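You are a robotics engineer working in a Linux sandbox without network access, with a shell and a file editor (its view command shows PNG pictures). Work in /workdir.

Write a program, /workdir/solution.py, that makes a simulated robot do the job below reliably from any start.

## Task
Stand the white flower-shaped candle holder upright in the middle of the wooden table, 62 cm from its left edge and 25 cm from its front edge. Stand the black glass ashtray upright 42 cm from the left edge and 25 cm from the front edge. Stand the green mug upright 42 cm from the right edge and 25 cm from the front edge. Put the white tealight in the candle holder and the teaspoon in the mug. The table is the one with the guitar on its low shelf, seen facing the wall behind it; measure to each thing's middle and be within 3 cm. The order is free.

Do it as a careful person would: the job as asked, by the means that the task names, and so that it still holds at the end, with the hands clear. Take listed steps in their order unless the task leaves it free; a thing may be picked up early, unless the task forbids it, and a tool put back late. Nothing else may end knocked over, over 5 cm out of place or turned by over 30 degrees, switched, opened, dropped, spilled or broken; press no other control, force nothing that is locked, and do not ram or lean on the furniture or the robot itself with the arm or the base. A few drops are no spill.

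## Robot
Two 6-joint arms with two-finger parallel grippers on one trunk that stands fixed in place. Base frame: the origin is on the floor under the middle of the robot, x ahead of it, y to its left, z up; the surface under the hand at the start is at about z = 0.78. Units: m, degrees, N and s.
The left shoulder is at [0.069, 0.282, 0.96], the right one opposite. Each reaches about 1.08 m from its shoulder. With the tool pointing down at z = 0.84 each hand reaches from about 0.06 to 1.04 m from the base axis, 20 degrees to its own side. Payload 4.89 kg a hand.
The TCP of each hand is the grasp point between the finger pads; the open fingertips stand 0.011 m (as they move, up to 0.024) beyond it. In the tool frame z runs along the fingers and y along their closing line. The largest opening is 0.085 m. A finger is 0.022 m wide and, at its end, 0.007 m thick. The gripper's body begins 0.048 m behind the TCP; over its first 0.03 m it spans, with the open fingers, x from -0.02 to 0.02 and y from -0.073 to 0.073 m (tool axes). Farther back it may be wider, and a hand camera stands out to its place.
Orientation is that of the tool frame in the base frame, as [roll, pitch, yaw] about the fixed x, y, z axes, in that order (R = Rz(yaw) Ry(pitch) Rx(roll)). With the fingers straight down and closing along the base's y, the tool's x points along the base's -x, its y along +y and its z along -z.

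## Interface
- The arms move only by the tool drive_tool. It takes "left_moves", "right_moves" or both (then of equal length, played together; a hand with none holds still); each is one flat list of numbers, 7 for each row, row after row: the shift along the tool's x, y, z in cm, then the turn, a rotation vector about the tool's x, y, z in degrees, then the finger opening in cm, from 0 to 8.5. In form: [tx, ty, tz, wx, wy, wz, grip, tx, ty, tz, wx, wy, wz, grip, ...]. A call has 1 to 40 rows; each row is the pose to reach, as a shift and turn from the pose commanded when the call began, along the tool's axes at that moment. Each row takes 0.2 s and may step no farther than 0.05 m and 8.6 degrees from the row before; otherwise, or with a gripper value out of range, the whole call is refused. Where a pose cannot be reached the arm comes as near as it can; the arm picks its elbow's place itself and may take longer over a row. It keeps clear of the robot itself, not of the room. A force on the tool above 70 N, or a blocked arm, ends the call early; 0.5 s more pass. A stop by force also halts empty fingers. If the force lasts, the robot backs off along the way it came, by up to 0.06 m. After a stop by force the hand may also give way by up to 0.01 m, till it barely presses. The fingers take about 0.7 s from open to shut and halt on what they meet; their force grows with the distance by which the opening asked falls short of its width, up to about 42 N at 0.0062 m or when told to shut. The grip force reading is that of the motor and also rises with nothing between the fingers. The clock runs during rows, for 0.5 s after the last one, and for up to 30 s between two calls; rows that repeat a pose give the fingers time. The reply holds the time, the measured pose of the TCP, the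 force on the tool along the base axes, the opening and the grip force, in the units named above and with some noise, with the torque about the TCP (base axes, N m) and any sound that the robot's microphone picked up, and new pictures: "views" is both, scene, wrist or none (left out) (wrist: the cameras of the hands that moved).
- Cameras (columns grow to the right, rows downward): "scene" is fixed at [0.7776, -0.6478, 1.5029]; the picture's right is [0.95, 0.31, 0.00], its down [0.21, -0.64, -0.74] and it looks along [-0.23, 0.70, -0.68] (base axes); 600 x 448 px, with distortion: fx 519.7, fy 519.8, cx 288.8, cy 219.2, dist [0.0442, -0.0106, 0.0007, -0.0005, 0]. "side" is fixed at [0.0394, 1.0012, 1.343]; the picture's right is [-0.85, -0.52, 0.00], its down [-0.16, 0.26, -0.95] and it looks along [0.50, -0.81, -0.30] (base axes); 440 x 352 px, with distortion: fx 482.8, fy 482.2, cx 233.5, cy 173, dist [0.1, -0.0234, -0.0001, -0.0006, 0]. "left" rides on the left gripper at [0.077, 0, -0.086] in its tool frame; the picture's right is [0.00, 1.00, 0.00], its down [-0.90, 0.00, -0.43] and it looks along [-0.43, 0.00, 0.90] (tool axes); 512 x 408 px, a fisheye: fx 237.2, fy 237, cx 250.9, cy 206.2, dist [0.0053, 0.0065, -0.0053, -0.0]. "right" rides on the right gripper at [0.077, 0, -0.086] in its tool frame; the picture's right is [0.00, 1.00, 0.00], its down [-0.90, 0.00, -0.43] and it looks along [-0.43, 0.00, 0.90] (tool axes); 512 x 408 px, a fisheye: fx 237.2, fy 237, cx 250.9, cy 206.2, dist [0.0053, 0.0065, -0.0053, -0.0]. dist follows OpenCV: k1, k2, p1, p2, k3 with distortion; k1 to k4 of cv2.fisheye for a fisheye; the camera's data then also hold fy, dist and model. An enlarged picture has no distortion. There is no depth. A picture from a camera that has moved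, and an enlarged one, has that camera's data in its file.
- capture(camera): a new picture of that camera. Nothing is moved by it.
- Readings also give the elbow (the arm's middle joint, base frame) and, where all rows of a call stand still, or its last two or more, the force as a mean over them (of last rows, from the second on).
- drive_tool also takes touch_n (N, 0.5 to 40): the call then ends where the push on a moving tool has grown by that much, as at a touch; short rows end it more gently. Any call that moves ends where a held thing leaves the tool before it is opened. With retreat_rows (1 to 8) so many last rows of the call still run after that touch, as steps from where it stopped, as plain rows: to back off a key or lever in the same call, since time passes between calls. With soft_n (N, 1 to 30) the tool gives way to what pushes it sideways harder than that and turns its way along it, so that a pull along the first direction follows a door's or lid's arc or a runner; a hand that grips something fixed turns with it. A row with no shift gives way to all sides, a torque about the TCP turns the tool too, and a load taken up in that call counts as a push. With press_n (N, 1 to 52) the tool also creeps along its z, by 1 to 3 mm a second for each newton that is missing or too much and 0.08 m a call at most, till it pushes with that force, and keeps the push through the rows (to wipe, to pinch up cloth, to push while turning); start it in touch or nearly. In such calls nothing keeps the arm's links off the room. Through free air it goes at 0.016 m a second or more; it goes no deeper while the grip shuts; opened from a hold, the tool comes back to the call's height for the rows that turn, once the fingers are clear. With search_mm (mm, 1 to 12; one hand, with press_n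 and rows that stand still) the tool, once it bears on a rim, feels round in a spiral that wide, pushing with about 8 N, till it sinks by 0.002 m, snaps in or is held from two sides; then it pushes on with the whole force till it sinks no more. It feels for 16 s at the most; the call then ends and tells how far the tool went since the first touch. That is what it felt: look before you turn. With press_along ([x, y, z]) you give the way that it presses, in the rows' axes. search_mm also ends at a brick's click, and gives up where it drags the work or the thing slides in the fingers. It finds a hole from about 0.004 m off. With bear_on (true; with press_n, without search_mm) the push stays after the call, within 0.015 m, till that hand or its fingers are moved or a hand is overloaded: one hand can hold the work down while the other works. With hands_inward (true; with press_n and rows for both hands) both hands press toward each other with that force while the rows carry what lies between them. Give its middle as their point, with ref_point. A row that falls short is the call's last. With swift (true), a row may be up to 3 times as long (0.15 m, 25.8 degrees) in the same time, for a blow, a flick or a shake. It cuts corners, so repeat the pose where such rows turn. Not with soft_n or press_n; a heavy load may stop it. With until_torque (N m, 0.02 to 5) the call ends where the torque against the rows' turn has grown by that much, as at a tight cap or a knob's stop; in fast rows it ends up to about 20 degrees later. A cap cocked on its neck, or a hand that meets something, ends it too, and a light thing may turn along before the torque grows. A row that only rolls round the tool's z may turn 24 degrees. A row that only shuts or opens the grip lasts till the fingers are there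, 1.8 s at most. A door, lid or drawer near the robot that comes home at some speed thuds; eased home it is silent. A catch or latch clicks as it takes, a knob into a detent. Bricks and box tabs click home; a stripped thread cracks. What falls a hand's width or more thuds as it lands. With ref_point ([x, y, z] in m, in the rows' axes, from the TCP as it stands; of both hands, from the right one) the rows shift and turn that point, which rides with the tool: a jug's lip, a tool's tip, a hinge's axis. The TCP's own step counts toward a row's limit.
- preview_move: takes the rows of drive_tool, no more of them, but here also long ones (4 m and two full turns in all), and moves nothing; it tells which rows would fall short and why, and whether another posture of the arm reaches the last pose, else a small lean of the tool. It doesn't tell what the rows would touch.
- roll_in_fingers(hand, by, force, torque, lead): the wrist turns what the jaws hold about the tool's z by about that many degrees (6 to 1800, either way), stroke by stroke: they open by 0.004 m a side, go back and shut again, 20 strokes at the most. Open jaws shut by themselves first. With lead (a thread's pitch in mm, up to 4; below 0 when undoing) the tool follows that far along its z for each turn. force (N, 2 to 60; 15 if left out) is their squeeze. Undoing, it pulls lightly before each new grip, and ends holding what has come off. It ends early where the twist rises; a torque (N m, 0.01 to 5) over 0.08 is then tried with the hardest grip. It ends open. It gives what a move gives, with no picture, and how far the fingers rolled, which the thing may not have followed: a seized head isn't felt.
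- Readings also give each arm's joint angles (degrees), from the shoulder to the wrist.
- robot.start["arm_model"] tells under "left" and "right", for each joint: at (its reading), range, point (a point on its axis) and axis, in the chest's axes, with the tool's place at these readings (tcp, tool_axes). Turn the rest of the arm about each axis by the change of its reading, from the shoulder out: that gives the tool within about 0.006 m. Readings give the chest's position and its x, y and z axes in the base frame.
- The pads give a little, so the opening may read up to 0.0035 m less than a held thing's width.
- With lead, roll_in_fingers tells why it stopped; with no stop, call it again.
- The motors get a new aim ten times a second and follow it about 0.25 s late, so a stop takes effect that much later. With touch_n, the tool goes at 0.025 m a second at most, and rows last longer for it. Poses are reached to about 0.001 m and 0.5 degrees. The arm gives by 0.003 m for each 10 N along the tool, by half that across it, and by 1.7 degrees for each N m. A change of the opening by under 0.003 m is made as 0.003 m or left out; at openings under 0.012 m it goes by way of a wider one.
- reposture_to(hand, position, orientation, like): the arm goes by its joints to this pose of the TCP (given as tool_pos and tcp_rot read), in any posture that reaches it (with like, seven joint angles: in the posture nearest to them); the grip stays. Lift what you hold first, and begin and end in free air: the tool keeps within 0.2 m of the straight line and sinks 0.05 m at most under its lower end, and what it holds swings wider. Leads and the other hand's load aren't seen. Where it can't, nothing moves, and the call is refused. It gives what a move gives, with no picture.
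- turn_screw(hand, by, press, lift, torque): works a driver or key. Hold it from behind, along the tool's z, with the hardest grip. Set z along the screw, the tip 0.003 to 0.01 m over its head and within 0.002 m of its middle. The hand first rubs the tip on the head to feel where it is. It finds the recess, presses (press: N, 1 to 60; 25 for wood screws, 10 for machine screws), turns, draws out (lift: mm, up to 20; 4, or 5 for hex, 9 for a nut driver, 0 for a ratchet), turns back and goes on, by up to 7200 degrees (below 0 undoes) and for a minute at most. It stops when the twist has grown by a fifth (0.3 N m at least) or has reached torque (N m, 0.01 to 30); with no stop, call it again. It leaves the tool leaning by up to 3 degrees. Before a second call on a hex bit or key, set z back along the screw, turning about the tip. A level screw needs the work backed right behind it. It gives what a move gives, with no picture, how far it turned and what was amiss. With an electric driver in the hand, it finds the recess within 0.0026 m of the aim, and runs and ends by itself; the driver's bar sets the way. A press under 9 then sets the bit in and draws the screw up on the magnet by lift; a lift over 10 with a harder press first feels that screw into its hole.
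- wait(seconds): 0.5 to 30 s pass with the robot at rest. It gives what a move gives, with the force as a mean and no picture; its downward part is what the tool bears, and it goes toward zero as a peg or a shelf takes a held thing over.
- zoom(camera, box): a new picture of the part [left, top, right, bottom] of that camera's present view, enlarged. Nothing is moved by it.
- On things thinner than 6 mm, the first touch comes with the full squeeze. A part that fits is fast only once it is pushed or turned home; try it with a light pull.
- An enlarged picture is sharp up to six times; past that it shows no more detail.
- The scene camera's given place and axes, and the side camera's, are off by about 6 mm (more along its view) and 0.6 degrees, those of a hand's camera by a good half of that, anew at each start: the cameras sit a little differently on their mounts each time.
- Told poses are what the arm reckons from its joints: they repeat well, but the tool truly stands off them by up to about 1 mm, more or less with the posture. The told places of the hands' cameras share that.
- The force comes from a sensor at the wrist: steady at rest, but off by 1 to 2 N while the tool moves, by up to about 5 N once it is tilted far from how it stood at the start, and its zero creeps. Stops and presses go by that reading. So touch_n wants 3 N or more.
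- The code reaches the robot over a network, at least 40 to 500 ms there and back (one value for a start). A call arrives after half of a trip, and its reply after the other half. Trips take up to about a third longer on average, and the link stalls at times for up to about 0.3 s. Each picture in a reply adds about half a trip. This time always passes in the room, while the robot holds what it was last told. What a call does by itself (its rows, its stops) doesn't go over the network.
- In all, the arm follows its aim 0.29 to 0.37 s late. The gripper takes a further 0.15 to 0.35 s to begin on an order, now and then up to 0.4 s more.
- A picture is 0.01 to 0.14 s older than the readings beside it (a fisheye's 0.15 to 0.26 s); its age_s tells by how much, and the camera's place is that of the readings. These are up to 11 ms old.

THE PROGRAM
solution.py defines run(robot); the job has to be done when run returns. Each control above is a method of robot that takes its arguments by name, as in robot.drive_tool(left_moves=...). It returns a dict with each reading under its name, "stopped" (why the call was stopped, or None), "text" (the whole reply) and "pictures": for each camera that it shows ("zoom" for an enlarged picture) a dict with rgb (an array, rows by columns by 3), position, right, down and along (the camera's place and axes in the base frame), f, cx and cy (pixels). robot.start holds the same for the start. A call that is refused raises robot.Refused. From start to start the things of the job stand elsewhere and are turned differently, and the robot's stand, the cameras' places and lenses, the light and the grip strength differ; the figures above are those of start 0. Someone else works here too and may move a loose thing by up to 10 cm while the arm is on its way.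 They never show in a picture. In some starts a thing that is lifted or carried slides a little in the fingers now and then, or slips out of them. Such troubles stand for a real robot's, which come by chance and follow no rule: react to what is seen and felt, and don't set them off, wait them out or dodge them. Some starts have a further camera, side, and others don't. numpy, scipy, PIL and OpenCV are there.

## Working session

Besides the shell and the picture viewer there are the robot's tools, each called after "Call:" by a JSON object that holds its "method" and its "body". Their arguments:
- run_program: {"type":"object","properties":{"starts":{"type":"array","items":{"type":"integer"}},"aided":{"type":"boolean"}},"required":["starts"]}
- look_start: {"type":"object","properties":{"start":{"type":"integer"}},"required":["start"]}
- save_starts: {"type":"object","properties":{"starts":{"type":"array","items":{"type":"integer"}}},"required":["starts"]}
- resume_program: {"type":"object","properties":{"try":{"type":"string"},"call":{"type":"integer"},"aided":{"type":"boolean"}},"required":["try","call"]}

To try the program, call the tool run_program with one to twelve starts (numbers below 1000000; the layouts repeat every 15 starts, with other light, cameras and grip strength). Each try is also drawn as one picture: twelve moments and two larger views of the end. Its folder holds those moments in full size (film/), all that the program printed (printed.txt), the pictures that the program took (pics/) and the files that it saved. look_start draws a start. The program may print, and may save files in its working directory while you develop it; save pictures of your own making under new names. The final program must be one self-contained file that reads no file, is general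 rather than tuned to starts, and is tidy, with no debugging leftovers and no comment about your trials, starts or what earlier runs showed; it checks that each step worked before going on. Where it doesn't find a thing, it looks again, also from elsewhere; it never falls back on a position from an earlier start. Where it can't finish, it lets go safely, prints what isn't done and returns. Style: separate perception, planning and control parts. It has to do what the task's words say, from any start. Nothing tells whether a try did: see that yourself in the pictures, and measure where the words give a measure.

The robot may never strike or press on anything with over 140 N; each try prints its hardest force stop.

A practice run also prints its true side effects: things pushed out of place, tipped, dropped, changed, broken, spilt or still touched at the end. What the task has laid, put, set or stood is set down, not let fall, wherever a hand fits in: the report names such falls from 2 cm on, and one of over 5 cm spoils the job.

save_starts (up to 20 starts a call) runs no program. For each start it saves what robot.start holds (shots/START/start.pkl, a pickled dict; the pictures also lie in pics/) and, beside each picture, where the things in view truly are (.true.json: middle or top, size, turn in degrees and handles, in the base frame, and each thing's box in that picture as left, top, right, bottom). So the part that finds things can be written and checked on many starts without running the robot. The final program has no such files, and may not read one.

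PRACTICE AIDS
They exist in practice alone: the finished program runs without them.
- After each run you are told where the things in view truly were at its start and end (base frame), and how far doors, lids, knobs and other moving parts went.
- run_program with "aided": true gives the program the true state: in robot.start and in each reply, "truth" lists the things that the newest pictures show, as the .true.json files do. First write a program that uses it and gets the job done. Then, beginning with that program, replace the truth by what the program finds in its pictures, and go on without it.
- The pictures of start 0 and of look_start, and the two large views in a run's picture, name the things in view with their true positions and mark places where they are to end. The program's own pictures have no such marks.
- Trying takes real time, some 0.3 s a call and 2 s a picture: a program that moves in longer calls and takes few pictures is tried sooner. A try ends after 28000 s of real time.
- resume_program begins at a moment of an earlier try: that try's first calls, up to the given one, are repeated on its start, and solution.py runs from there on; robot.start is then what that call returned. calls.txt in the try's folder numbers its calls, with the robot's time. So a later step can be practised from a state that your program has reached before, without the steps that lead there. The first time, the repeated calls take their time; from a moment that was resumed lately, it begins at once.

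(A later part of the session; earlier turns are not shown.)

```bash
cd /workdir && sed -n 1,140p solution.py
```

```text
"""Lay out the guitar table: candle holder, ashtray and mug on their marks,
the tealight in the holder and the teaspoon in the mug.

The program works in rounds: look over the table with both hand cameras, choose
one move, carry it out, and look again, until the pictures show the job done.

Units are metres, degrees and newtons, in the robot's base frame.  A hand pose
is the vector [x, y, z, yaw, lean_x, lean_y]: the hand points straight down,
is turned by yaw about the vertical, and is then tipped so that its fingers
point toward (lean_x, lean_y) by as many degrees as that vector is long.
"""
from copy import copy
from dataclasses import dataclass, field, replace
from itertools import product

import cv2
import numpy as np
from scipy import ndimage
from scipy.spatial.transform import Rotation

# ============================================================================
# The job, its things and the hand
# ============================================================================

HOLDER, ASHTRAY, MUG = "candle holder", "ashtray", "mug"
TEALIGHT, SPOON = "tealight", "teaspoon"
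SIDES = ("left", "right")

# Where each vessel belongs: (side edge, distance from it, distance from the front edge).
MARKS = {HOLDER: ("left", 0.62, 0.25), ASHTRAY: ("left", 0.42, 0.25), MUG: ("right", 0.42, 0.25)}
VESSEL_OF = {TEALIGHT: HOLDER, SPOON: MUG}
ORDER = (HOLDER, ASHTRAY, MUG, TEALIGHT, SPOON)
TOLERANCE = 0.03
GOOD_ENOUGH = {HOLDER: 0.016, ASHTRAY: 0.016, MUG: 0.012}     # a vessel seen this near its mark is left alone

TABLE_Z = 0.78
TABLE_SIZE = np.array([0.50, 1.24])     # depth and width: the holder's mark is its middle
RADIUS = {HOLDER: 0.050, ASHTRAY: 0.050, MUG: 0.039, TEALIGHT: 0.019, SPOON: 0.070}
HEIGHT = {HOLDER: 0.050, ASHTRAY: 0.045, MUG: 0.095, TEALIGHT: 0.015, SPOON: 0.014}
MUG_HANDLE_REACH = 0.077    # from the mug's axis to the end of its handle
MUG_FLOOR = 0.007

FULL_OPENING = 0.085
FINGER_HALF_WIDTH = 0.011
UP = np.array([0.0, 0.0, 1.0])
POINTING_DOWN = np.diag([-1.0, 1.0, -1.0])


class Setback(Exception):
    """A step did not go as planned; the table has to be looked at anew."""


def unit(angle):
    """Horizontal unit vector(s) at an angle."""
    angle = np.radians(angle)
    return np.stack([np.cos(angle), np.sin(angle)], axis=-1)


def bearing(vector):
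    vector = np.asarray(vector)
    return np.degrees(np.arctan2(vector[..., 1], vector[..., 0]))


def wrap(angle):
    return (angle + 180.0) % 360.0 - 180.0


def length(vector):
    return np.linalg.norm(vector, axis=-1)


def turned(points, angle):
    """Plane points turned about the origin."""
    points, (cos, sin) = np.asarray(points), np.moveaxis(unit(angle), -1, 0)
    return np.stack([cos * points[..., 0] - sin * points[..., 1],
                     sin * points[..., 0] + cos * points[..., 1]], axis=-1)


def at_height(points, z):
    points = np.asarray(points, float)
    return np.concatenate([points, np.broadcast_to(z, points.shape[:-1])[..., None]], axis=-1)


def lattice(*axes):
    return np.stack(np.meshgrid(*axes), axis=-1).reshape(-1, len(axes))


def lean_rotation(lean):
    lean = np.asarray(lean, float)
    axis = np.stack([lean[..., 1], -lean[..., 0], np.zeros(lean.shape[:-1])], axis=-1)
    matrix = Rotation.from_rotvec(np.radians(axis).reshape(-1, 3)).as_matrix()
    return matrix.reshape(*lean.shape[:-1], 3, 3)


def tool_axes(poses):
    """Rotation matrices of hand poses."""
    poses = np.asarray(poses, float)
    yaw = Rotation.from_rotvec(np.radians(poses[..., 3]).reshape(-1, 1) * UP).as_matrix()
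    return lean_rotation(poses[..., 4:]) @ yaw.reshape(*poses.shape[:-1], 3, 3) @ POINTING_DOWN


def fingertip_reach(opening):
    """How far the fingertips stand beyond the grasp point."""
    return np.interp(opening, [0.0, 0.03, 0.05, 0.07, 0.085], [0.024, 0.023, 0.021, 0.0165, 0.011])


@dataclass
class Thing:
    name: str
    xy: np.ndarray
    heading: float = 0.0    # the way the mug's handle or the spoon's bowl points
    inside: bool = False    # it lies in its vessel

    @property
    def place(self):
        return np.array([*self.xy, self.heading])

    @property
    def middle(self):
        """For the mug: halfway between its axis and the middle of its outline with the handle."""
        beyond = (MUG_HANDLE_REACH - RADIUS[MUG]) / 4 if self.name == MUG else 0.0
        return self.xy + beyond * unit(self.heading)

    @property
    def posts(self):
        """Upright posts (x, y, top, radius) that cover it."""
        top = HEIGHT[self.name] + (HEIGHT[VESSEL_OF[self.name]] if self.inside else 0.0)
        shape = [(0.0, RADIUS[self.name])]
        if self.name == MUG:
            shape += [(0.048, 0.012), (MUG_HANDLE_REACH - 0.012, 0.012)]
        elif self.name == SPOON and self.inside:
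            top, shape = 0.135, [(out, 0.012) for out in (-0.025, -0.045, -0.06)]
        elif self.name == SPOON:
            shape = [(out, 0.01) for out in (-0.06, -0.04, -0.02, 0.0, 0.02)] + [(0.048, 0.022)]
        return np.array([(*(self.xy + out * unit(self.heading)), TABLE_Z + top, radius) for out, radius in shape])


@dataclass
class Table:
    """The table top.  Its own axes run from its middle toward the wall and to the left."""
```

```bash
cd /workdir && ls runs | tail -30; for f in $(find runs -path '*01[89]*' -name printed.txt | sort); do echo "== $f: $(tr '\n' '|' < $f | cut -c1-420)"; done
```

```text
017_start4019
017_start5020
017_start6021
017_start7022
017_start8023
018_start30012
018_start30013
018_start30014
018_start30015
018_start30016
018_start30017
018_start30018
018_start30019
018_start30020
018_start30021
018_start30022
018_start30023
019_start178914
019_start289025
019_start30024
019_start30025
019_start30026
019_start390136
019_start412357
019_start523468
019_start634579
019_start745681
019_start856792
019_start967803
020_start412357
== runs/017_start3018/printed.txt: [4s c6] > mug right [ 0.79 -0.3 ] cost 0.0|[48s c24] > teaspoon right in cost 0.2|[80s c36]   STOP ['attempt', 'carry'] stopped in row 13 (right hand): the held thing left the tool; the comm|[82s c37] Trouble with the teaspoon: it slipped out of the right hand.|[92s c45] > teaspoon right in cost 0.2|[150s c71] > candle holder left [ 0.79 -0.1 ] cost 1.2|[204s c92] > tealight right in cost 0.1|[249s c117] > ashtray le
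== runs/017_start4019/printed.txt: [3s c6] > mug right [ 0.79 -0.3 ] cost 0.0|[35s c26] > teaspoon right in cost 1.7|[49s c31]   MOVED teaspoon [0.82, -0.018, 0.787] [0.89, -0.037, 0.787] 18|[54s c36] Trouble with the teaspoon: the fingers shut to 0 mm, which is no hold on it.|[64s c45] > teaspoon right [ 0.65 -0.19] cost 1.3|[114s c66] > teaspoon right in cost 0.3|[160s c93] > candle holder left [ 0.79 -0.1 ] cost 0.7|[198s c113] > tealight left in c
== runs/018_start30012/printed.txt: The table is laid.|
== runs/018_start30013/printed.txt: Trouble with the ashtray: it is no longer before the fingers.|Trouble with the teaspoon: it slipped out of the right hand.|The table is laid.|
== runs/018_start30014/printed.txt: The table is laid.|
== runs/018_start30015/printed.txt: Trouble with the teaspoon: it is no longer before the fingers.|The table is laid.|
== runs/018_start30016/printed.txt: The table is laid.|
== runs/018_start30017/printed.txt: The table is laid.|
== runs/018_start30018/printed.txt: The table is laid.|
== runs/018_start30019/printed.txt: The table is laid.|
== runs/018_start30020/printed.txt: Trouble with the teaspoon: it is no longer before the fingers.|The table is laid.|
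== runs/018_start30021/printed.txt: The table is laid.|
== runs/018_start30022/printed.txt: The table is laid.|
== runs/018_start30023/printed.txt: Trouble with the tealight: the fingers shut to 0 mm, which is no hold on it.|The table is laid.|
== runs/019_start178914/printed.txt: The table is laid.|
== runs/019_start289025/printed.txt: The table is laid.|
== runs/019_start30024/printed.txt: Trouble with the teaspoon: it is no longer before the fingers.|The table is laid.|
== runs/019_start30025/printed.txt: The table is laid.|
== runs/019_start30026/printed.txt: The table is laid.|
== runs/019_start390136/printed.txt: The table is laid.|
== runs/019_start412357/printed.txt: Trouble with the candle holder: the left arm did not get to its pose (it fell short).|The table is laid.|
== runs/019_start523468/printed.txt: Trouble with the teaspoon: it slipped out of the right hand.|Trouble with the teaspoon: it slipped out of the right hand.|The table is laid.|
== runs/019_start634579/printed.txt: The table is laid.|
== runs/019_start745681/printed.txt: Trouble with the candle holder: it is no longer before the fingers.|The table is laid.|
== runs/019_start856792/printed.txt: The table is laid.|
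== runs/019_start967803/printed.txt: Trouble with the candle holder: it slipped out of the left hand.|The table is laid.|
```

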